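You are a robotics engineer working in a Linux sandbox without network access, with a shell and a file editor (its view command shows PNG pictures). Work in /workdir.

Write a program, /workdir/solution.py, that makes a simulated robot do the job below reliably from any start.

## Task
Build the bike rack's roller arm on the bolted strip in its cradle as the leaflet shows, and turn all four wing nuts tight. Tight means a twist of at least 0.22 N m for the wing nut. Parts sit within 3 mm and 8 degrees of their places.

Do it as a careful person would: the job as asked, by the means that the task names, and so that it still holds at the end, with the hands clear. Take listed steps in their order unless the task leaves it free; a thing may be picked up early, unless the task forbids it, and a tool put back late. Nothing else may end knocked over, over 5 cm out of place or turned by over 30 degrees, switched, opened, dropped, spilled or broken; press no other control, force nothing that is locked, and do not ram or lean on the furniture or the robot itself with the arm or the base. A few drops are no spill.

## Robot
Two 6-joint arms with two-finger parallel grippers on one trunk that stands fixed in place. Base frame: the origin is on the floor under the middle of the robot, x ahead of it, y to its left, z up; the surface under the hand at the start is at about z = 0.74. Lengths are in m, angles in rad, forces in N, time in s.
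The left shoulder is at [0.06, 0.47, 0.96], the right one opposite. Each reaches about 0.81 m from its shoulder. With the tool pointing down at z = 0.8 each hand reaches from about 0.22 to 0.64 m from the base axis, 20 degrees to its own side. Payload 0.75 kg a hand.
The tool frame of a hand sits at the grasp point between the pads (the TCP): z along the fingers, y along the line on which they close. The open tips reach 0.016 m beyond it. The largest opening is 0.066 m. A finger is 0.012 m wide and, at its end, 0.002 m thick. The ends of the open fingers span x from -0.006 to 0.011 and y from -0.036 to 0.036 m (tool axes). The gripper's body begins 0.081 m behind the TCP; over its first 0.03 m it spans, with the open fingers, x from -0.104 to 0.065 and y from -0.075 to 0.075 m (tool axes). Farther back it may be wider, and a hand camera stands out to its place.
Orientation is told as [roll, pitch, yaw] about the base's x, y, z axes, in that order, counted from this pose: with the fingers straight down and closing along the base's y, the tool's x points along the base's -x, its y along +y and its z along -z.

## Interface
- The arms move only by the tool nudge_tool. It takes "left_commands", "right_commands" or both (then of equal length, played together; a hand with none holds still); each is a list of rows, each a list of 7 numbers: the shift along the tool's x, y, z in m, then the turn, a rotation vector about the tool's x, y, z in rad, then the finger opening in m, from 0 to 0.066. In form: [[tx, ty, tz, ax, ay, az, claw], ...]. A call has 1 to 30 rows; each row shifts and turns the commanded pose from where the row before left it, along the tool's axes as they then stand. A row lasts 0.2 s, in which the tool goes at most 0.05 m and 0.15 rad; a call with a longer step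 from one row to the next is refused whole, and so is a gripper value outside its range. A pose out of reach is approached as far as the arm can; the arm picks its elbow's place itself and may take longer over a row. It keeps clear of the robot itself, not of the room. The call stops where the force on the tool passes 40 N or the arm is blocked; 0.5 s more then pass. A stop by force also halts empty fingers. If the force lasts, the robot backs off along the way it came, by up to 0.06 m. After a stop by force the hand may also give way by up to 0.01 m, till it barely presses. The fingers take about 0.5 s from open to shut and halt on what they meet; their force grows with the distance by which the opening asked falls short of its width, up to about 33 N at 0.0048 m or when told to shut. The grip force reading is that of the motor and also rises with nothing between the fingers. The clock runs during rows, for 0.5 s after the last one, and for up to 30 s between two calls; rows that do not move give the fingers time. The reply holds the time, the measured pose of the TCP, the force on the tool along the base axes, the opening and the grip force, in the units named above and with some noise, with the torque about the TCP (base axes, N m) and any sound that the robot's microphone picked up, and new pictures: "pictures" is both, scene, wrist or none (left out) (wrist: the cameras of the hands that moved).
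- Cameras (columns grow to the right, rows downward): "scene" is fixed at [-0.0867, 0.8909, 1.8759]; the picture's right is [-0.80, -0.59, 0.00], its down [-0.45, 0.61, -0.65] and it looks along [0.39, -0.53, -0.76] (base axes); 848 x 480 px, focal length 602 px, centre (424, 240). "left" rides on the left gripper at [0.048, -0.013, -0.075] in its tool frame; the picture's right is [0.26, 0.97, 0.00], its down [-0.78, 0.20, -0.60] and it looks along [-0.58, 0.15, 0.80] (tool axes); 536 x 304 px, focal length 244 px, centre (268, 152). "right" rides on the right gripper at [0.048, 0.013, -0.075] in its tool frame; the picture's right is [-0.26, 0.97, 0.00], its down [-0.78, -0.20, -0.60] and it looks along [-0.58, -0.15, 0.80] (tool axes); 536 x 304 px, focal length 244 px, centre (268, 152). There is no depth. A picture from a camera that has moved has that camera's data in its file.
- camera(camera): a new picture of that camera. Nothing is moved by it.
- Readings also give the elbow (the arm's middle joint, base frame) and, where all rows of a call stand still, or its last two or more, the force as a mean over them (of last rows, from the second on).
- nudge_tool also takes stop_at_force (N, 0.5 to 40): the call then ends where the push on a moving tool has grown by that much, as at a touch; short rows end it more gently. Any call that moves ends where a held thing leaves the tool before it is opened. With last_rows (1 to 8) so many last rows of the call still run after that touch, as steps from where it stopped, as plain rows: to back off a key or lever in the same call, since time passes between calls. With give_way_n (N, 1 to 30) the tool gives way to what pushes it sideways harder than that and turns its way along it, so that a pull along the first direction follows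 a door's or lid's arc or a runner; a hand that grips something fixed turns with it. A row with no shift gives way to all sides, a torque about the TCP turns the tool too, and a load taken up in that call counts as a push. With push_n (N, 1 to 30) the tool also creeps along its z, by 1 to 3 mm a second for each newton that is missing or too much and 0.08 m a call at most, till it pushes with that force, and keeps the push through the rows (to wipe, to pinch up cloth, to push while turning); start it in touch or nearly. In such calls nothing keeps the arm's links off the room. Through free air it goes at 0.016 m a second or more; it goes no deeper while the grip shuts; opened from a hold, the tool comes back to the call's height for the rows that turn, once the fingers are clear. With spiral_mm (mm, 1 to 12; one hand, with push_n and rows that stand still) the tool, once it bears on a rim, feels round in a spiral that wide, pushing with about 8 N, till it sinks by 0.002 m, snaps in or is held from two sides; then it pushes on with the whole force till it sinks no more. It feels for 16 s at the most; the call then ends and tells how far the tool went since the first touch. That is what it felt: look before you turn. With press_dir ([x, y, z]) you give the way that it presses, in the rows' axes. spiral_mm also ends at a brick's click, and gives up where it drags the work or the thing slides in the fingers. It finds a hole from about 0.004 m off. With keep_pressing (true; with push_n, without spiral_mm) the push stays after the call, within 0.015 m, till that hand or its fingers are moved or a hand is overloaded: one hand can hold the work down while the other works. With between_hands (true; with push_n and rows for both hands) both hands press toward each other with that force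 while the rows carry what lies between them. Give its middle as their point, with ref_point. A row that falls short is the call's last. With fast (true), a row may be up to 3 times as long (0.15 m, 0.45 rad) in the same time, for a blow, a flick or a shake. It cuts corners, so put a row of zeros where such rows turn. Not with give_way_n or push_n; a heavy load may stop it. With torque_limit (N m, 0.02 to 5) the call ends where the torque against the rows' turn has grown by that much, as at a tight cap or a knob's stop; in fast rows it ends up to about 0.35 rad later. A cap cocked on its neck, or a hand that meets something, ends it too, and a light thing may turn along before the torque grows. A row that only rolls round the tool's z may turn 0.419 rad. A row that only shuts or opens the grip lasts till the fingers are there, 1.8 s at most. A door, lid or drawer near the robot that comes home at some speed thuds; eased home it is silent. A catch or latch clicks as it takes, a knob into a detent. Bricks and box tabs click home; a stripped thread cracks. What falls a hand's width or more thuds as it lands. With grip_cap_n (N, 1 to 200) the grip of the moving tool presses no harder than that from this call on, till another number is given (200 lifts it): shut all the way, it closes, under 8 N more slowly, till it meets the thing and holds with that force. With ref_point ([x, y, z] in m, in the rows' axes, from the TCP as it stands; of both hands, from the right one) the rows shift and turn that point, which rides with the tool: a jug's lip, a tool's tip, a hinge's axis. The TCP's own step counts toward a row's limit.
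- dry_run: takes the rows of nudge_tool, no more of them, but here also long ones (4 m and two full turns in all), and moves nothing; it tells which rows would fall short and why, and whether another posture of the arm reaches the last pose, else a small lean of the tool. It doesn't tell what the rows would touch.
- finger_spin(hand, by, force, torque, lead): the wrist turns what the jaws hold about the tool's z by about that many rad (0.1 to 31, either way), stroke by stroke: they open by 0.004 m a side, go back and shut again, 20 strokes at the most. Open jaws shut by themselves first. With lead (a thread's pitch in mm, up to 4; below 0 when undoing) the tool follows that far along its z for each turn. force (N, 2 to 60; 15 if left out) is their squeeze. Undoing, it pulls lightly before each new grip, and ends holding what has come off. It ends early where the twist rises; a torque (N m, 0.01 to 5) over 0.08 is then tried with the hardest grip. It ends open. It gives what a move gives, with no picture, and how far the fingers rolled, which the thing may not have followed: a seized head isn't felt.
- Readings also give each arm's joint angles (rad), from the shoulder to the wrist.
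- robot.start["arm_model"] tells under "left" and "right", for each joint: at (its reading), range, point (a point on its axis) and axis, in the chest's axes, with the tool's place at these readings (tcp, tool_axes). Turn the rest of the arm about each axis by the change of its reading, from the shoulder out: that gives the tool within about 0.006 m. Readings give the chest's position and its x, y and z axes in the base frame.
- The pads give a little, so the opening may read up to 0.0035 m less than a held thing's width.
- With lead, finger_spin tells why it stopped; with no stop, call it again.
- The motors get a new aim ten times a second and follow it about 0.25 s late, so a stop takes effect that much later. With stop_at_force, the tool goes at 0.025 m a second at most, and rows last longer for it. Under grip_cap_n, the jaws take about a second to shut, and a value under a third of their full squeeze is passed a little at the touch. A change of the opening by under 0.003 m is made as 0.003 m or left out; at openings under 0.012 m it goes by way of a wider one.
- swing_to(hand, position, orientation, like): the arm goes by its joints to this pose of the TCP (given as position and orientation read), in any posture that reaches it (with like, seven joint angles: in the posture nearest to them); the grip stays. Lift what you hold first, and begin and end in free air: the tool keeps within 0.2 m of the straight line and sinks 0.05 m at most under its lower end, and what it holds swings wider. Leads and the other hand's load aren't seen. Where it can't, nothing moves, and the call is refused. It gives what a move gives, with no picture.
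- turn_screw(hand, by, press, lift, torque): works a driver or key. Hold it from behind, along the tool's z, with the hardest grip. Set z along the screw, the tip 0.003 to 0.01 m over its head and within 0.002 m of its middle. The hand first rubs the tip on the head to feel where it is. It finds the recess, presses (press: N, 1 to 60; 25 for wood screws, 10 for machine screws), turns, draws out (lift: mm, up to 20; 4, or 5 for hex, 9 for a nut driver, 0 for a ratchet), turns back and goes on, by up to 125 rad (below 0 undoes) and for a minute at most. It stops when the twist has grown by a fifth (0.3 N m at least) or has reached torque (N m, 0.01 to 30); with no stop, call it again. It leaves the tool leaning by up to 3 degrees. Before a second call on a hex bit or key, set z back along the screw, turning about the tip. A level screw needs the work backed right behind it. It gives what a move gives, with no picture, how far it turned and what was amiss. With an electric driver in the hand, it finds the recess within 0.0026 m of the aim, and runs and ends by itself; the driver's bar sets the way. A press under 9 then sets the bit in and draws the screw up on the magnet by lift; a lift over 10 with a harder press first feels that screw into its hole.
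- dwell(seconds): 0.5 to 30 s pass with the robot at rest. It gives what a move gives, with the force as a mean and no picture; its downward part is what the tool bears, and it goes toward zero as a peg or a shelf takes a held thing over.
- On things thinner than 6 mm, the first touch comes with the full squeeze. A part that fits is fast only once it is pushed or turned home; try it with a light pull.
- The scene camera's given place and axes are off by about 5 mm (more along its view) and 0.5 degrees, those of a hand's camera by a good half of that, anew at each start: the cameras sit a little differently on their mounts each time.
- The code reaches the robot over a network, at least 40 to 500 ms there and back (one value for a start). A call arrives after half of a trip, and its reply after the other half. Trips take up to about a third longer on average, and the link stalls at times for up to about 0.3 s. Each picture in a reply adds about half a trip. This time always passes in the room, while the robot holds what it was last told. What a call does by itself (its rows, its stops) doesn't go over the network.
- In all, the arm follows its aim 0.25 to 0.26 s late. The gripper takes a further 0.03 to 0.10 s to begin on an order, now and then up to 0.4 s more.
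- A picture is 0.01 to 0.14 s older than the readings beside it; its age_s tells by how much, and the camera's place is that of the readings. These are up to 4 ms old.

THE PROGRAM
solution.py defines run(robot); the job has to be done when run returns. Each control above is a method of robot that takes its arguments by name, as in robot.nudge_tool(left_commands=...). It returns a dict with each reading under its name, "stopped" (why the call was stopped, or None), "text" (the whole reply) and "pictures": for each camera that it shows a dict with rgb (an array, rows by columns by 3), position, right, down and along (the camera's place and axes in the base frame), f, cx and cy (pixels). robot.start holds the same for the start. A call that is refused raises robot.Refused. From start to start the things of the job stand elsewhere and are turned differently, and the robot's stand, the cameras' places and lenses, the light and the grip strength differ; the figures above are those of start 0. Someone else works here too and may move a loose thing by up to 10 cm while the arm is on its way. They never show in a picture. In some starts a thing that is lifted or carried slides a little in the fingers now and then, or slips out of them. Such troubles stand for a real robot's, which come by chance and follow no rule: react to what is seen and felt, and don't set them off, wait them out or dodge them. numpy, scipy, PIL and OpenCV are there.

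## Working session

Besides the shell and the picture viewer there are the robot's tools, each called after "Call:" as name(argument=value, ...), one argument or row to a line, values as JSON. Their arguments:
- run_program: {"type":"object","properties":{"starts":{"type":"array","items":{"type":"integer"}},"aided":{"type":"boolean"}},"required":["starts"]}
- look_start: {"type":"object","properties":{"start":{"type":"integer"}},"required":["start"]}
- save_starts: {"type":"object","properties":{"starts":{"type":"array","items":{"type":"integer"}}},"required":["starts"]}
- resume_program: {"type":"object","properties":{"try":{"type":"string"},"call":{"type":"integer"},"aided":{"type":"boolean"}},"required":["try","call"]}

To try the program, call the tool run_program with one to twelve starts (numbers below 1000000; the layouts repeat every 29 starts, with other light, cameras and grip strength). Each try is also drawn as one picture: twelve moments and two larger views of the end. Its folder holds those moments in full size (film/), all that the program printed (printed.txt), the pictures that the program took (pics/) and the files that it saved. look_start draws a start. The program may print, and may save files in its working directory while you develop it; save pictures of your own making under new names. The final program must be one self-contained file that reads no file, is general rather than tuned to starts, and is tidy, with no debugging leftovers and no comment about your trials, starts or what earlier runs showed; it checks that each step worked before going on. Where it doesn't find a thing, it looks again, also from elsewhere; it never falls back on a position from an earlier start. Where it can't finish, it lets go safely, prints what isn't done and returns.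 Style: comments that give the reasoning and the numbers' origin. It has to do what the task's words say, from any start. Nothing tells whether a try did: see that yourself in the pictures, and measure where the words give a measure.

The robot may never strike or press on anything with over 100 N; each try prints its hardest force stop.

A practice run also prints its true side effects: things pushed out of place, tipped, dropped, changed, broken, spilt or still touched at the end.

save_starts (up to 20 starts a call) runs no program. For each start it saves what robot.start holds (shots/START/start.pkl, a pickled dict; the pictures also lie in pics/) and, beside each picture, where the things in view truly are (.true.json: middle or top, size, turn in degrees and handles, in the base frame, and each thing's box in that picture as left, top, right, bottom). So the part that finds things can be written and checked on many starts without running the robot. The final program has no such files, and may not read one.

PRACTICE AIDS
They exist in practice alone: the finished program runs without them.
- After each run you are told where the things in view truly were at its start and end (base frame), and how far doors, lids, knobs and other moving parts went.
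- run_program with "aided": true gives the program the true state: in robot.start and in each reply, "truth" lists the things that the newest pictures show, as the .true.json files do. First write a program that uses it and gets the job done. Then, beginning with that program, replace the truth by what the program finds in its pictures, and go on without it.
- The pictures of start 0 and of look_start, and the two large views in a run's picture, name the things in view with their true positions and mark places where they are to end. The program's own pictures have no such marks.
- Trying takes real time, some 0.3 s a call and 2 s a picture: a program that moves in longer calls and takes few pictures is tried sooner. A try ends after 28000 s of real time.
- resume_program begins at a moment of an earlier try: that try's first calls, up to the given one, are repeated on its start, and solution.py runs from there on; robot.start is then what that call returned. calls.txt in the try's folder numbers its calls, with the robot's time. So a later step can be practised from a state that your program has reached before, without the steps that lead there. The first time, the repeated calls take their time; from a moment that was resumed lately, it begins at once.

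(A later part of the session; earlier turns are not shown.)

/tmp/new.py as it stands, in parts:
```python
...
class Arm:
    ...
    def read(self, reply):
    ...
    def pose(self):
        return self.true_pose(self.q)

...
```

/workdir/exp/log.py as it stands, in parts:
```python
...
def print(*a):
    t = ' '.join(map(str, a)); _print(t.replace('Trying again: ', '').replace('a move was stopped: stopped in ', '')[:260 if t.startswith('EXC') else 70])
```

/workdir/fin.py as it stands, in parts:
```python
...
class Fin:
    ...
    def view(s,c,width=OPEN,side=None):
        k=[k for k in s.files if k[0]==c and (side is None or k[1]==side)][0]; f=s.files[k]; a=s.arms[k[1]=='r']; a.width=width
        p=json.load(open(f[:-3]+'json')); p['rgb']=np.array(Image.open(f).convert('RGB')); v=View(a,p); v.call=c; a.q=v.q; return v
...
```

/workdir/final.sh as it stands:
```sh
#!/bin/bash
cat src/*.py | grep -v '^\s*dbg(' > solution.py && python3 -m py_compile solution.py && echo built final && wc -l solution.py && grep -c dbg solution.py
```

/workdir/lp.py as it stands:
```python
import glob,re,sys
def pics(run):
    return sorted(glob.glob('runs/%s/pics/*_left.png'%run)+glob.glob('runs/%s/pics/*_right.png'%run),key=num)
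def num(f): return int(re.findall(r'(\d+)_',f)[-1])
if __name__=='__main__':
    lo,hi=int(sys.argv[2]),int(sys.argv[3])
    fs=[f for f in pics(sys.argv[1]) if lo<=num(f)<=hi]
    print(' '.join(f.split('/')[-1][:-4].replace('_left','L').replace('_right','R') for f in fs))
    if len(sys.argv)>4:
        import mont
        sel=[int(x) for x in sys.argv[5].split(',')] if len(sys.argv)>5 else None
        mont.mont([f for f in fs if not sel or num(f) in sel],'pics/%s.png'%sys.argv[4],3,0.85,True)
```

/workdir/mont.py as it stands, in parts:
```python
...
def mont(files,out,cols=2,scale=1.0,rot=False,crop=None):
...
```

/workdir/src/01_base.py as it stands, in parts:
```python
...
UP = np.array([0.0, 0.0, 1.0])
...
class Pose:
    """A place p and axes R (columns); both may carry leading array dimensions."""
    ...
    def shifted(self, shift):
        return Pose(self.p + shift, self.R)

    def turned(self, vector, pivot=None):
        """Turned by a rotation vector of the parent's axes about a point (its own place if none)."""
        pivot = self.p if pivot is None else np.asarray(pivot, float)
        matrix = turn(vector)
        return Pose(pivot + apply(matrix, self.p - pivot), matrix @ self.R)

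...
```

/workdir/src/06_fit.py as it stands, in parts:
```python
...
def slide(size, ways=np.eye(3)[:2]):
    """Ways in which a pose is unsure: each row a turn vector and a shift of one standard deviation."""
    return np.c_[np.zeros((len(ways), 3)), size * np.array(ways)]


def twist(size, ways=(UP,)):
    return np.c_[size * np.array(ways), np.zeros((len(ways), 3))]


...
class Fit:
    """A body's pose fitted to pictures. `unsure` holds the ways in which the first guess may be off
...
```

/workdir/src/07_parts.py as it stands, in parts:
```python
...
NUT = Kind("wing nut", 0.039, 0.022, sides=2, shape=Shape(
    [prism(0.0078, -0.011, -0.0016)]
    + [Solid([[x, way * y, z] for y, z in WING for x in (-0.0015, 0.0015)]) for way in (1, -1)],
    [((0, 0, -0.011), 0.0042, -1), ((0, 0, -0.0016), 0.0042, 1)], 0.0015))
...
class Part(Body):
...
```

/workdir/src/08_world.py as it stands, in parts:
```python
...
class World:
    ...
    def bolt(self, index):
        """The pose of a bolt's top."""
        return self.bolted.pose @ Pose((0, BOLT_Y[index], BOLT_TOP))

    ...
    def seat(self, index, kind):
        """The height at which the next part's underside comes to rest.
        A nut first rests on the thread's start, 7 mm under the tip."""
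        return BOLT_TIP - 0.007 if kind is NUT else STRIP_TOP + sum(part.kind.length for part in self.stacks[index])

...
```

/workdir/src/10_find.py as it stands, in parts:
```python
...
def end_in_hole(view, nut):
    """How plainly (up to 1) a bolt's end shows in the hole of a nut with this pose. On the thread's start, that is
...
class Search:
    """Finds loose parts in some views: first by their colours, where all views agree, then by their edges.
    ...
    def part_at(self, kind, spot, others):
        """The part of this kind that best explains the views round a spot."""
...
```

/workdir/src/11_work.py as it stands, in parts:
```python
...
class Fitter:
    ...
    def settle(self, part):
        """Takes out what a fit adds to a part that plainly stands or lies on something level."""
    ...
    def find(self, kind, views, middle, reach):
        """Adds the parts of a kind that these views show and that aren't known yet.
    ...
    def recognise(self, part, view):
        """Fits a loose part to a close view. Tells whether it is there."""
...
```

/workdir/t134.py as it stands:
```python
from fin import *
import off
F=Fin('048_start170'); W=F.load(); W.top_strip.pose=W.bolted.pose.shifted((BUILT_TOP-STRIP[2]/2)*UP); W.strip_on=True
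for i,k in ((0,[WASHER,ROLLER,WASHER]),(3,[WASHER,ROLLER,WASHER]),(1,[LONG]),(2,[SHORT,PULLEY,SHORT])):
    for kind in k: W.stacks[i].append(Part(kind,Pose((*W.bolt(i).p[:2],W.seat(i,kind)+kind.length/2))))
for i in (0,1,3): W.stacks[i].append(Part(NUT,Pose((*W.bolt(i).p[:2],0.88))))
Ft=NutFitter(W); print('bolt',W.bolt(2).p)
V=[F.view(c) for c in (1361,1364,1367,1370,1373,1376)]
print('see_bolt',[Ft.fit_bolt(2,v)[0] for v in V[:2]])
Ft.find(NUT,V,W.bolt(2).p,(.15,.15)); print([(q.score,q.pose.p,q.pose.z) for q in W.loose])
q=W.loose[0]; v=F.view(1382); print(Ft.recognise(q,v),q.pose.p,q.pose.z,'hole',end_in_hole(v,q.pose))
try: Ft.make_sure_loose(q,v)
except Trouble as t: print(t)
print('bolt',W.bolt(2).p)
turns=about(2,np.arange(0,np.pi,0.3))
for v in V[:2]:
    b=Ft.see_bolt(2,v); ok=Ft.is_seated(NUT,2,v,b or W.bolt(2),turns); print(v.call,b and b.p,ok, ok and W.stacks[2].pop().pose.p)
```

```bash
cd /workdir && python3 - <<'E'
s=open('t134.py').read()
a=s.index("Ft.find(NUT"); b=s.index("q=W.loose[0]")
s=s[:a]+"""v=F.view(1382); print('tool',v.tool.p+0.055*v.tool.z)
guess=Pose((*W.bolt(2).p[:2],W.seat(2,NUT)+NUT.length/2))
fits=[Fit(Part(NUT,guess.shifted([0.005,dy,0]).turned(y*UP)),V[:2]+[v],[slide(0.003),slide(0.002,[UP]),twist(0.2),twist(0.1,np.eye(3)[:2])],[W.bolted]) for y in (-.3,0,.3) for dy in np.arange(-.04,.041,.005)]
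f=max(fits,key=lambda f:f.share); print('true',f.share,f.pose.p-guess.p,f.pose.z)
for name,p in (('searched',Search(W,V,True).part_at(NUT,f.pose.p,[])),('true',Part(NUT,f.pose))):
    print(name,p.score,p.pose.p,p.pose.z); p=Ft.settle(p); W.loose=[p]; print('  ',Ft.recognise(p,v),p.pose.p,p.pose.z,'hole',end_in_hole(v,p.pose))
    if name=='searched': keep=p
W.loose=[keep]
"""+s[b:]
open('t134.py','w').write(s)
E
timeout 250 python3 t134.py
```

```text
bolt [ 0.5214 -0.0395  0.88  ]
see_bolt [np.float64(0.3484177149604574), np.float64(0.3454730977644117)]
tool [ 0.522  -0.0182  0.8888]
true 0.5803172470872301 [ 0.0049  0.0218 -0.0021] [-0.0045  0.0042  1.    ]
searched 0.5273731544418804 [ 0.5267 -0.0176  0.8849] [-0.0196  0.0144  0.9997]
   True [ 0.5261 -0.0175  0.8848] [0. 0. 1.] hole 1.0
true 1.0 [ 0.5262 -0.0177  0.8849] [-0.0045  0.0042  1.    ]
   True [ 0.526  -0.0175  0.8849] [0. 0. 1.] hole 1.0
True [ 0.5261 -0.0175  0.8847] [0. 0. 1.] hole 1.0
a wing nut that seemed loose is on a bolt
bolt [ 0.5261 -0.0175  0.88  ]
1361 [ 0.5255 -0.0174  0.8788] True [ 0.5255 -0.0179  0.8858]
1364 [ 0.5259 -0.0166  0.879 ] True [ 0.5264 -0.0181  0.886 ]
```

```bash
cd /workdir && ./final.sh; awk 'length>120' solution.py; diff bak/solution_048.py solution.py; cp -r src bak/src_2228; md5sum solution.py
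```

```text
built final
2998 solution.py
0
2141a2142,2150
>     def make_sure_loose(self, part, view):
>         """A nut with a bolt's end in its hole only seems loose because the cradle has moved.
>         A grasp on it would drag the whole work along."""
>         world, pose = self.world, part.pose
>         if part.kind is NUT and pose.p[2] > BUILT_TOP and pose.z[2] > 0.9 and (end_in_hole(view, pose) or 0) > 0.5:
>             world.loose.remove(part)
>             world.note_bolt(min(range(4), key=lambda index: norm(world.bolt(index).p - pose.p)), pose.p)
>             raise Trouble("a wing nut that seemed loose is on a bolt")
> 
2151c2160,2161
<         if not self.check(part, look(arm)):
---
>         view = look(arm)
>         if not self.check(part, view):
2152a2163
>         self.make_sure_loose(part, view)
2506,2509c2517,2520
<         # A nut that spins out from between the pads as it is pressed has taken the thread.
<         # Fingers that have closed on its hub or on a wing would lift the whole work by it.
<         if at_bolt and kind is NUT and arm.holds() and arm.width < 0.03:
<             if (arm.pose @ arm.held.pose).out(NUT_FOOT)[2] < BOLT_TIP:
---
>         # A part may spring out from between the pads as it is pressed. The fingers then close on the bolt,
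>         # or on a nut that has taken the thread, and would drag the whole work along.
>         if at_bolt and arm.holds() and arm.width < kind.width - 0.009:
>             if (arm.pose @ arm.held.pose).p[2] - kind.length / 2 < BOLT_TIP:
0b409c005f27f512bc48bb8aef2ef64d  solution.py
```

Call:
run_program(
  starts=[171,172,173,174,175,176,177,178,179,180],
)

```text
start 171: the program ran to its end; ended at 2777 s after 1358 calls; force stops 0; side effects: none; picture: runs/050_start171/film.png
truly, at the start (base frame, m): top strip middle [0.624, 0.076, 0.768], turned -88.0 degrees; rack roller middle [0.432, 0.291, 0.77], turned -79.0 degrees; nylon washer middle [0.428, 0.426, 0.759], turned -92.0 degrees; nylon washer middle [0.431, 0.492, 0.759], turned -92.0 degrees; short spacer middle [0.517, 0.407, 0.763], turned 9.0 degrees; rack roller middle [0.658, -0.27, 0.758], turned -94.0 degrees; nylon washer middle [0.442, -0.276, 0.759], turned -91.0 degrees; nylon washer middle [0.441, -0.342, 0.759], turned -91.0 degrees; short spacer middle [0.607, -0.234, 0.759], turned -116.0 degrees; rope pulley middle [0.586, -0.388, 0.753], turned -45.0 degrees; long spacer middle [0.605, 0.575, 0.758], turned -180.0 degrees; wing nut middle [0.496, 0.452, 0.757], turned -4.0 degrees; wing nut middle [0.356, 0.534, 0.748], turned 85.0 degrees; wing nut middle [0.368, -0.23, 0.747], turned 150.0 degrees; wing nut middle [0.363, -0.362, 0.757], turned 62.0 degrees; bolted strip middle [0.52, 0.08, 0.823], turned -90.0 degrees
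truly, at the end (base frame, m): top strip middle [0.521, 0.074, 0.861], turned -90.0 degrees; rack roller middle [0.522, 0.316, 0.818], turned -80.0 degrees; short spacer middle [0.52, 0.006, 0.839], turned 92.0 degrees; rack roller middle [0.521, -0.166, 0.818], turned -124.0 degrees; short spacer middle [0.52, 0.005, 0.797], turned -178.0 degrees; rope pulley middle [0.52, 0.005, 0.818], turned 69.0 degrees; long spacer middle [0.521, 0.075, 0.818], turned 176.0 degrees; wing nut middle [0.521, 0.316, 0.88], turned -124.0 degrees; wing nut middle [0.52, 0.005, 0.88], turned -65.0 degrees; wing nut middle [0.52, -0.167, 0.88], turned 90.0 degrees; wing nut middle [0.52, 0.075, 0.88], turned -103.0 degrees; left peg board middle [0.464, 0.458, 0.751], turned -92.0 degrees; right peg board middle [0.476, -0.308, 0.752], turned -91.0 degrees
Trying again: the fingers closed to 0.0000 m on a wing nut.
Trying again: the wing nut has slipped out of the left hand.
The roller arm is built and its four wing nuts are tight.

start 172: the program ran to its end; ended at 2613 s after 1540 calls; force stops 0; side effects: none; picture: runs/050_start172/film.png
truly, at the start (base frame, m): top strip middle [0.523, 0.116, 0.768], turned -88.0 degrees; rack roller middle [0.327, 0.338, 0.77], turned -56.0 degrees; nylon washer middle [0.36, 0.437, 0.759], turned -90.0 degrees; nylon washer middle [0.36, 0.503, 0.759], turned -90.0 degrees; short spacer middle [0.422, 0.41, 0.763], turned 150.0 degrees; rack roller middle [0.521, -0.297, 0.779], turned -179.0 degrees; nylon washer middle [0.36, -0.277, 0.759], turned -90.0 degrees; nylon washer middle [0.36, -0.343, 0.759], turned -90.0 degrees; short spacer middle [0.439, -0.238, 0.76], turned 99.0 degrees; rope pulley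 middle [0.551, -0.361, 0.753], turned 25.0 degrees; long spacer middle [0.285, 0.41, 0.784], turned -46.0 degrees; wing nut middle [0.425, 0.519, 0.757], turned -4.0 degrees; wing nut middle [0.254, 0.53, 0.757], turned -96.0 degrees; wing nut middle [0.461, -0.294, 0.757], turned 167.0 degrees; wing nut middle [0.471, -0.341, 0.757], turned 12.0 degrees; bolted strip middle [0.42, 0.08, 0.823], turned -90.0 degrees
truly, at the end (base frame, m): top strip middle [0.419, 0.079, 0.861], turned -90.0 degrees; short spacer middle [0.42, 0.01, 0.797], turned 68.0 degrees; rack roller middle [0.419, -0.16, 0.818], turned -176.0 degrees; short spacer middle [0.42, 0.01, 0.839], turned 22.0 degrees; rope pulley middle [0.42, 0.01, 0.818], turned 30.0 degrees; wing nut middle [0.42, 0.321, 0.88], turned -127.0 degrees; wing nut middle [0.42, 0.08, 0.88], turned -80.0 degrees; wing nut middle [0.419, -0.162, 0.88], turned 90.0 degrees; wing nut middle [0.419, 0.01, 0.88], turned 158.0 degrees; left peg board middle [0.405, 0.472, 0.751], turned -92.0 degrees; right peg board middle [0.397, -0.31, 0.752], turned -90.0 degrees
Trying again: a move was stopped: stopped in row 3 (right hand): the held thing left the tool; the commanded pose is now the measured one.
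Trying again: the fingers met something on their way to a wing nut.
Trying again: the fingers met something on their way to a wing nut.
Trying again: the fingers met something on their way to a wing nut.
Trying again: the fingers closed to 0.0140 m on a wing nut.
Trying again: the fingers closed to 0.0025 m on a wing nut.
Trying again: the wing nut has slipped out of the left hand.
The roller arm is built and its four wing nuts are tight.

start 173: the program ran to its end; ended at 2570 s after 1470 calls; force stops 0; side effects: none; picture: runs/050_start173/film.png
truly, at the start (base frame, m): top strip middle [0.63, -0.07, 0.768], turned -90.0 degrees; rack roller middle [0.522, 0.268, 0.779], turned -85.0 degrees; nylon washer middle [0.461, 0.293, 0.759], turned -88.0 degrees; nylon washer middle [0.459, 0.359, 0.759], turned -88.0 degrees; short spacer middle [0.401, 0.197, 0.754], turned -129.0 degrees; rack roller middle [0.633, -0.452, 0.779], turned 38.0 degrees; nylon washer middle [0.472, -0.429, 0.759], turned -90.0 degrees; nylon washer middle [0.472, -0.495, 0.759], turned -90.0 degrees; short spacer middle [0.539, -0.462, 0.763], turned -17.0 degrees; rope pulley middle [0.58, -0.54, 0.753], turned 171.0 degrees; long spacer middle [0.574, 0.361, 0.784], turned 138.0 degrees; wing nut middle [0.36, 0.344, 0.757], turned -61.0 degrees; wing nut middle [0.512, 0.372, 0.757], turned -179.0 degrees; wing nut middle [0.42, -0.441, 0.757], turned -149.0 degrees; wing nut middle [0.356, -0.409, 0.748], turned -124.0 degrees; bolted strip middle [0.52, -0.07, 0.823], turned -90.0 degrees
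truly, at the end (base frame, m): top strip middle [0.518, -0.068, 0.861], turned -90.0 degrees; rack roller middle [0.52, 0.173, 0.818], turned -79.0 degrees; rack roller middle [0.518, -0.311, 0.818], turned 38.0 degrees; rope pulley middle [0.518, -0.139, 0.818], turned -125.0 degrees; long spacer middle [0.518, -0.07, 0.818], turned 141.0 degrees; wing nut middle [0.52, 0.172, 0.88], turned 45.0 degrees; wing nut middle [0.519, -0.069, 0.88], turned -133.0 degrees; wing nut middle [0.518, -0.311, 0.88], turned 142.0 degrees; wing nut middle [0.518, -0.139, 0.88], turned 64.0 degrees; left peg board middle [0.494, 0.327, 0.751], turned -88.0 degrees; right peg board middle [0.508, -0.462, 0.752], turned -90.0 degrees
Trying again: the fingers met something on their way to a wing nut.
Trying again: a move was stopped: stopped in row 22 (left hand): the held thing left the tool; the commanded pose is now the measured one.
Trying again: a move was stopped: stopped in row 29 (right hand): the held thing left the tool; the commanded pose is now the measured one.
The roller arm is built and its four wing nuts are tight.

start 174: the program ran to its end; ended at 2964 s after 1635 calls; force stops 0; side effects: none; picture: runs/050_start174/film.png
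truly, at the start (base frame, m): top strip middle [0.621, 0.089, 0.768], turned -85.0 degrees; rack roller middle [0.412, 0.369, 0.77], turned -62.0 degrees; nylon washer middle [0.46, 0.487, 0.759], turned -90.0 degrees; nylon washer middle [0.46, 0.553, 0.759], turned -90.0 degrees; short spacer middle [0.401, 0.44, 0.759], turned 73.0 degrees; rack roller middle [0.69, -0.195, 0.758], turned -93.0 degrees; nylon washer middle [0.46, -0.227, 0.759], turned -90.0 degrees; nylon washer middle [0.46, -0.293, 0.759], turned -90.0 degrees; short spacer middle [0.524, -0.202, 0.763], turned -54.0 degrees; rope pulley middle [0.571, -0.308, 0.756], turned 150.0 degrees; long spacer middle [0.692, 0.523, 0.758], turned -102.0 degrees; wing nut middle [0.542, 0.552, 0.757], turned 140.0 degrees; wing nut middle [0.369, 0.597, 0.748], turned -142.0 degrees; wing nut middle [0.397, -0.187, 0.748], turned 28.0 degrees; wing nut middle [0.357, -0.275, 0.757], turned 25.0 degrees; bolted strip middle [0.52, 0.13, 0.823], turned -90.0 degrees
truly, at the end (base frame, m): top strip middle [0.52, 0.13, 0.861], turned -90.0 degrees; rack roller middle [0.522, 0.372, 0.818], turned -57.0 degrees; short spacer middle [0.518, 0.061, 0.797], turned 158.0 degrees; rack roller middle [0.518, -0.11, 0.818], turned 179.0 degrees; short spacer middle [0.519, 0.061, 0.839], turned -90.0 degrees; rope pulley middle [0.518, 0.061, 0.818], turned 86.0 degrees; long spacer middle [0.52, 0.13, 0.818], turned 68.0 degrees; wing nut middle [0.518, -0.111, 0.88], turned 112.0 degrees; wing nut middle [0.519, 0.06, 0.88], turned 22.0 degrees; wing nut middle [0.519, 0.13, 0.88], turned 148.0 degrees; wing nut middle [0.52, 0.371, 0.88], turned -130.0 degrees; left peg board middle [0.494, 0.519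, 0.751], turned -90.0 degrees
Trying again: a move was stopped: stopped in row 3 (right hand): the held thing left the tool; the commanded pose is now the measured one.
Trying again: the fingers closed to 0.0103 m on a wing nut.
Trying again: the fingers closed to 0.0101 m on a wing nut.
Trying again: a move was stopped: stopped in row 1 (right hand): the held thing left the tool; the commanded pose is now the measured one.
Trying again: the fingers closed to 0.0251 m on a wing nut.
The roller arm is built and its four wing nuts are tight.

start 175: the program ran to its end; ended at 2575 s after 1392 calls; force stops 0; side effects: none; picture: runs/050_start175/film.png
truly, at the start (base frame, m): top strip middle [0.573, -0.004, 0.768], turned -86.0 degrees; rack roller middle [0.393, 0.307, 0.77], turned 65.0 degrees; nylon washer middle [0.41, 0.387, 0.759], turned -90.0 degrees; nylon washer middle [0.41, 0.453, 0.759], turned -90.0 degrees; short spacer middle [0.454, 0.391, 0.763], turned 0.0 degrees; rack roller middle [0.471, -0.396, 0.779], turned -73.0 degrees; nylon washer middle [0.421, -0.338, 0.759], turned -86.0 degrees; nylon washer middle [0.426, -0.404, 0.759], turned -86.0 degrees; short spacer middle [0.491, -0.333, 0.763], turned -86.0 degrees; rope pulley middle [0.554, -0.398, 0.756], turned 74.0 degrees; long spacer middle [0.459, 0.469, 0.784], turned -11.0 degrees; wing nut middle [0.346, 0.476, 0.757], turned -63.0 degrees; wing nut middle [0.309, 0.348, 0.75], turned -8.0 degrees; wing nut middle [0.359, -0.291, 0.747], turned 180.0 degrees; wing nut middle [0.357, -0.409, 0.76], turned -176.0 degrees; bolted strip middle [0.47, 0.03, 0.823], turned -90.0 degrees
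truly, at the end (base frame, m): top strip middle [0.469, 0.031, 0.861], turned -90.0 degrees; rack roller middle [0.471, 0.273, 0.818], turned 67.0 degrees; short spacer middle [0.47, -0.038, 0.797], turned 13.0 degrees; rope pulley middle [0.469, -0.039, 0.818], turned 58.0 degrees; long spacer middle [0.47, 0.03, 0.818], turned 22.0 degrees; wing nut middle [0.469, -0.21, 0.88], turned 89.0 degrees; wing nut middle [0.47, 0.273, 0.88], turned -124.0 degrees; left peg board middle [0.445, 0.42, 0.751], turned -90.0 degrees; right peg board middle [0.461, -0.37, 0.752], turned -86.0 degrees
Trying again: the fingers closed to 0.0002 m on a wing nut.
The roller arm is built and its four wing nuts are tight.

start 176: the program ran to its end; ended at 2545 s after 1366 calls; force stops 0; side effects: none; picture: runs/050_start176/film.png
truly, at the start (base frame, m): top strip middle [0.581, 0.102, 0.768], turned -93.0 degrees; rack roller middle [0.569, 0.429, 0.779], turned -69.0 degrees; nylon washer middle [0.41, 0.437, 0.759], turned -90.0 degrees; nylon washer middle [0.41, 0.503, 0.759], turned -90.0 degrees; short spacer middle [0.48, 0.437, 0.763], turned -90.0 degrees; rack roller middle [0.581, -0.268, 0.779], turned 148.0 degrees; nylon washer middle [0.411, -0.274, 0.759], turned -87.0 degrees; nylon washer middle [0.415, -0.34, 0.759], turned -87.0 degrees; short spacer middle [0.481, -0.27, 0.763], turned -87.0 degrees; rope pulley middle [0.52, -0.376, 0.753], turned -22.0 degrees; long spacer middle [0.486, 0.517, 0.784], turned 23.0 degrees; wing nut middle [0.288, 0.498, 0.747], turned -101.0 degrees; wing nut middle [0.354, 0.519, 0.757], turned 171.0 degrees; wing nut middle [0.364, -0.245, 0.75], turned 14.0 degrees; wing nut middle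 [0.331, -0.317, 0.757], turned 172.0 degrees; bolted strip middle [0.47, 0.08, 0.823], turned -90.0 degrees
truly, at the end (base frame, m): top strip middle [0.47, 0.08, 0.861], turned -90.0 degrees; rack roller middle [0.469, 0.32, 0.818], turned -66.0 degrees; rack roller middle [0.469, -0.162, 0.818], turned 139.0 degrees; wing nut middle [0.469, -0.162, 0.88], turned 89.0 degrees; wing nut middle [0.47, 0.321, 0.88], turned -110.0 degrees; left peg board middle [0.445, 0.47, 0.751], turned -90.0 degrees; right peg board middle [0.449, -0.304, 0.752], turned -88.0 degrees
The roller arm is built and its four wing nuts are tight.

start 177: the program ran to its end; ended at 2659 s after 1527 calls; force stops 0; side effects: none; picture: runs/050_start177/film.png
truly, at the start (base frame, m): top strip middle [0.63, 0.063, 0.768], turned -84.0 degrees; rack roller middle [0.6, 0.387, 0.779], turned -90.0 degrees; nylon washer middle [0.46, 0.387, 0.759], turned -90.0 degrees; nylon washer middle [0.46, 0.453, 0.759], turned -90.0 degrees; short spacer middle [0.408, 0.281, 0.754], turned 114.0 degrees; rack roller middle [0.617, -0.316, 0.779], turned -5.0 degrees; nylon washer middle [0.46, -0.327, 0.759], turned -90.0 degrees; nylon washer middle [0.46, -0.393, 0.759], turned -90.0 degrees; short spacer middle [0.53, -0.327, 0.763], turned -90.0 degrees; rope pulley middle [0.558, -0.414, 0.756], turned 16.0 degrees; long spacer middle [0.668, 0.539, 0.758], turned -28.0 degrees; wing nut middle [0.408, 0.443, 0.757], turned -25.0 degrees; wing nut middle [0.522, 0.467, 0.757], turned -138.0 degrees; wing nut middle [0.65, -0.367, 0.748], turned 8.0 degrees; wing nut middle [0.352, -0.438, 0.748], turned -131.0 degrees; bolted strip middle [0.52,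 0.03, 0.823], turned -90.0 degrees
truly, at the end (base frame, m): top strip middle [0.52, 0.029, 0.861], turned -91.0 degrees; rack roller middle [0.52, 0.269, 0.818], turned -92.0 degrees; short spacer middle [0.518, -0.042, 0.839], turned -179.0 degrees; rack roller middle [0.518, -0.214, 0.818], turned -7.0 degrees; short spacer middle [0.519, -0.043, 0.797], turned -46.0 degrees; rope pulley middle [0.519, -0.042, 0.818], turned 0.0 degrees; long spacer middle [0.52, 0.028, 0.818], turned -69.0 degrees; wing nut middle [0.518, -0.214, 0.88], turned 89.0 degrees; wing nut middle [0.521, 0.269, 0.88], turned -155.0 degrees; wing nut middle [0.519, -0.042, 0.88], turned -90.0 degrees; wing nut middle [0.52, 0.028, 0.88], turned 70.0 degrees; left peg board middle [0.494, 0.42, 0.751], turned -90.0 degrees; right peg board middle [0.498, -0.361, 0.752], turned -90.0 degrees
Trying again: the fingers met something on their way to a wing nut.
Trying again: the fingers met something on their way to a wing nut.
Trying again: the fingers met something on their way to a wing nut.
Trying again: the fingers met something on their way to a wing nut.
Trying again: the fingers closed to 0.0100 m on a wing nut.
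Trying again: the wing nut has slipped out of the right hand.
The roller arm is built and its four wing nuts are tight.

start 178: the program ran to its end; ended at 2630 s after 1737 calls; force stops 0; side effects: none; picture: runs/050_start178/film.png
truly, at the start (base frame, m): top strip middle [0.623, 0.107, 0.768], turned -87.0 degrees; rack roller middle [0.426, 0.385, 0.77], turned -80.0 degrees; nylon washer middle [0.46, 0.487, 0.759], turned -90.0 degrees; nylon washer middle [0.46, 0.553, 0.759], turned -90.0 degrees; short spacer middle [0.586, 0.449, 0.76], turned 106.0 degrees; rack roller middle [0.38, -0.187, 0.779], turned -1.0 degrees; nylon washer middle [0.468, -0.218, 0.759], turned -92.0 degrees; nylon washer middle [0.465, -0.284, 0.759], turned -92.0 degrees; short spacer middle [0.518, -0.197, 0.763], turned -179.0 degrees; rope pulley middle [0.364, -0.25, 0.756], turned -108.0 degrees; long spacer middle [0.535, 0.56, 0.784], turned 26.0 degrees; wing nut middle [0.546, 0.504, 0.757], turned 170.0 degrees; wing nut middle [0.39, 0.553, 0.76], turned -180.0 degrees; wing nut middle [0.655, -0.3, 0.748], turned -54.0 degrees; wing nut middle [0.398, -0.319, 0.75], turned 178.0 degrees; left peg board middle [0.495, 0.52, 0.751], turned -90.0 degrees
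truly, at the end (base frame, m): top strip middle [0.518, 0.133, 0.861], turned -90.0 degrees; rack roller middle [0.522, 0.374, 0.818], turned -82.0 degrees; short spacer middle [0.52, 0.063, 0.797], turned 127.0 degrees; rack roller middle [0.521, -0.109, 0.818], turned 84.0 degrees; rope pulley middle [0.52, 0.062, 0.818], turned 5.0 degrees; long spacer middle [0.519, 0.133, 0.818], turned 30.0 degrees; wing nut middle [0.519, -0.109, 0.88], turned 111.0 degrees; wing nut middle [0.52, 0.374, 0.88], turned -136.0 degrees; wing nut middle [0.52, 0.063, 0.88], turned 22.0 degrees; wing nut middle [0.52, 0.133, 0.88], turned 143.0 degrees; left peg board middle [0.495, 0.52, 0.751], turned -90.0 degrees
The roller arm is built and its four wing nuts are tight.

start 179: the program ran to its end; ended at 2288 s after 1461 calls; force stops 0; side effects: none; picture: runs/050_start179/film.png
truly, at the start (base frame, m): top strip middle [0.622, -0.053, 0.768], turned -89.0 degrees; rack roller middle [0.433, 0.184, 0.77], turned 93.0 degrees; nylon washer middle [0.46, 0.287, 0.759], turned -90.0 degrees; nylon washer middle [0.46, 0.353, 0.759], turned -90.0 degrees; short spacer middle [0.54, 0.249, 0.761], turned -70.0 degrees; rack roller middle [0.424, -0.42, 0.779], turned 96.0 degrees; nylon washer middle [0.47, -0.421, 0.759], turned -93.0 degrees; nylon washer middle [0.467, -0.487, 0.759], turned -93.0 degrees; short spacer middle [0.54, -0.424, 0.763], turned -93.0 degrees; rope pulley middle [0.537, -0.49, 0.764], turned -93.0 degrees; long spacer middle [0.682, 0.321, 0.758], turned -93.0 degrees; wing nut middle [0.391, 0.342, 0.757], turned -166.0 degrees; wing nut middle [0.543, 0.36, 0.757], turned 180.0 degrees; wing nut middle [0.64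, -0.471, 0.757], turned -10.0 degrees; wing nut middle [0.374, -0.469, 0.757], turned -43.0 degrees; bolted strip middle [0.52, -0.07, 0.823], turned -90.0 degrees
truly, at the end (base frame, m): top strip middle [0.518, -0.069, 0.861], turned -91.0 degrees; rack roller middle [0.519, 0.173, 0.818], turned 90.0 degrees; short spacer middle [0.516, -0.139, 0.839], turned -15.0 degrees; rack roller middle [0.514, -0.311, 0.818], turned 103.0 degrees; short spacer middle [0.516, -0.138, 0.797], turned 22.0 degrees; rope pulley middle [0.516, -0.138, 0.818], turned -171.0 degrees; long spacer middle [0.518, -0.069, 0.818], turned -16.0 degrees; wing nut middle [0.515, -0.31, 0.88], turned 90.0 degrees; wing nut middle [0.52, 0.173, 0.88], turned -142.0 degrees; wing nut middle [0.518, -0.069, 0.88], turned 4.0 degrees; wing nut middle [0.517, -0.139, 0.88], turned -112.0 degrees; left peg board middle [0.496, 0.32, 0.751], turned -90.0 degrees; right peg board middle [0.513, -0.463, 0.752], turned -96.0 degrees
Trying again: the fingers closed to 0.0100 m on a wing nut.
The roller arm is built and its four wing nuts are tight.

start 180: the program ran to its end; ended at 2784 s after 1444 calls; force stops 0; side effects: none; picture: runs/050_start180/film.png
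truly, at the start (base frame, m): top strip middle [0.58, -0.051, 0.768], turned -89.0 degrees; rack roller middle [0.553, 0.334, 0.779], turned -92.0 degrees; nylon washer middle [0.413, 0.339, 0.759], turned -92.0 degrees; nylon washer middle [0.416, 0.405, 0.759], turned -92.0 degrees; short spacer middle [0.498, 0.31, 0.763], turned -78.0 degrees; rack roller middle [0.537, -0.402, 0.779], turned -97.0 degrees; nylon washer middle [0.398, -0.385, 0.759], turned -97.0 degrees; nylon washer middle [0.39, -0.451, 0.759], turned -97.0 degrees; short spacer middle [0.522, -0.462, 0.763], turned -30.0 degrees; rope pulley middle [0.458, -0.415, 0.761], turned -109.0 degrees; long spacer middle [0.505, 0.427, 0.784], turned -7.0 degrees; wing nut middle [0.313, 0.356, 0.757], turned -174.0 degrees; wing nut middle [0.372, 0.362, 0.757], turned -152.0 degrees; wing nut middle [0.433, -0.497, 0.748], turned 144.0 degrees; wing nut middle [0.351, -0.459, 0.757], turned 87.0 degrees; bolted strip middle [0.47, -0.02, 0.823], turned -90.0 degrees
truly, at the end (base frame, m): top strip middle [0.469, -0.022, 0.861], turned -91.0 degrees; rack roller middle [0.471, 0.22, 0.818], turned -96.0 degrees; rack roller middle [0.467, -0.262, 0.818], turned -97.0 degrees; short spacer middle [0.469, -0.09, 0.797], turned 60.0 degrees; rope pulley middle [0.469, -0.091, 0.818], turned -18.0 degrees; long spacer middle [0.469, -0.021, 0.818], turned -15.0 degrees; wing nut middle [0.469, -0.021, 0.88], turned 163.0 degrees; wing nut middle [0.468, -0.262, 0.88], turned 89.0 degrees; wing nut middle [0.469, -0.091, 0.88], turned 150.0 degrees; wing nut middle [0.471, 0.221, 0.88], turned -124.0 degrees; right peg board middle [0.435, -0.422, 0.752], turned -96.0 degrees; left peg board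 middle [0.464, 0.368, 0.751], turned -90.0 degrees
Trying again: the wing nut has slipped out of the left hand.
The roller arm is built and its four wing nuts are tight.
```

```bash
cd /workdir && timeout 30 python3 - <<'E'
import lp,mont
fs=[]
for r in ('050_start175','050_start176'): fs+=lp.pics(r)[-6:]
mont.mont(fs,'pics/c.png',3,0.85,True)
E
md5sum solution.py runs/050_start180/solution.py
```

```text
0b409c005f27f512bc48bb8aef2ef64d  solution.py
0b409c005f27f512bc48bb8aef2ef64d  runs/050_start180/solution.py
```

View /workdir/pics/c.png

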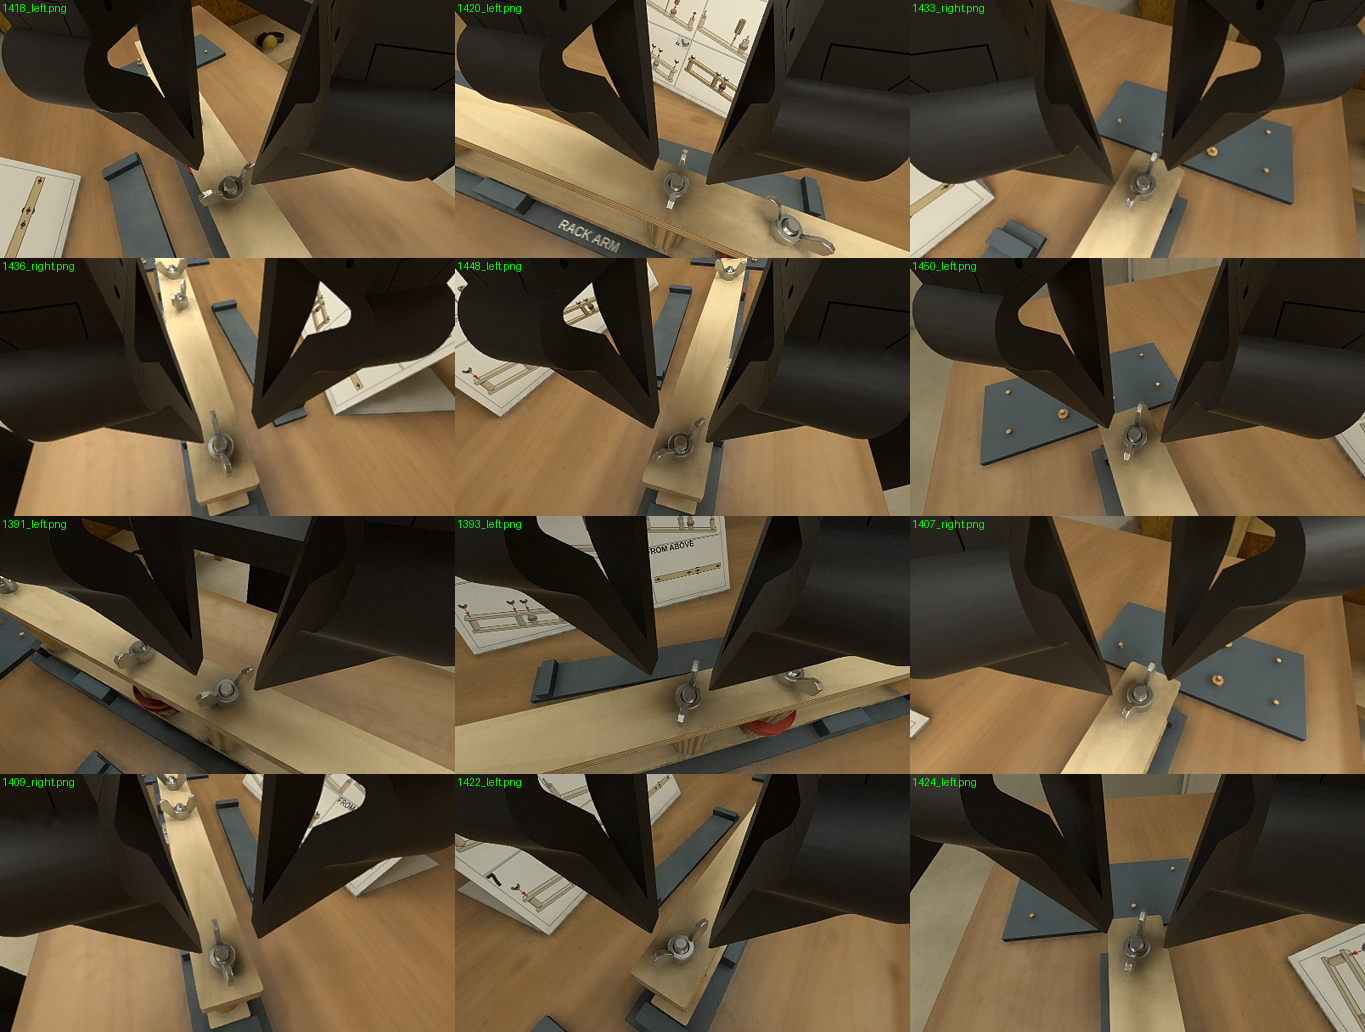

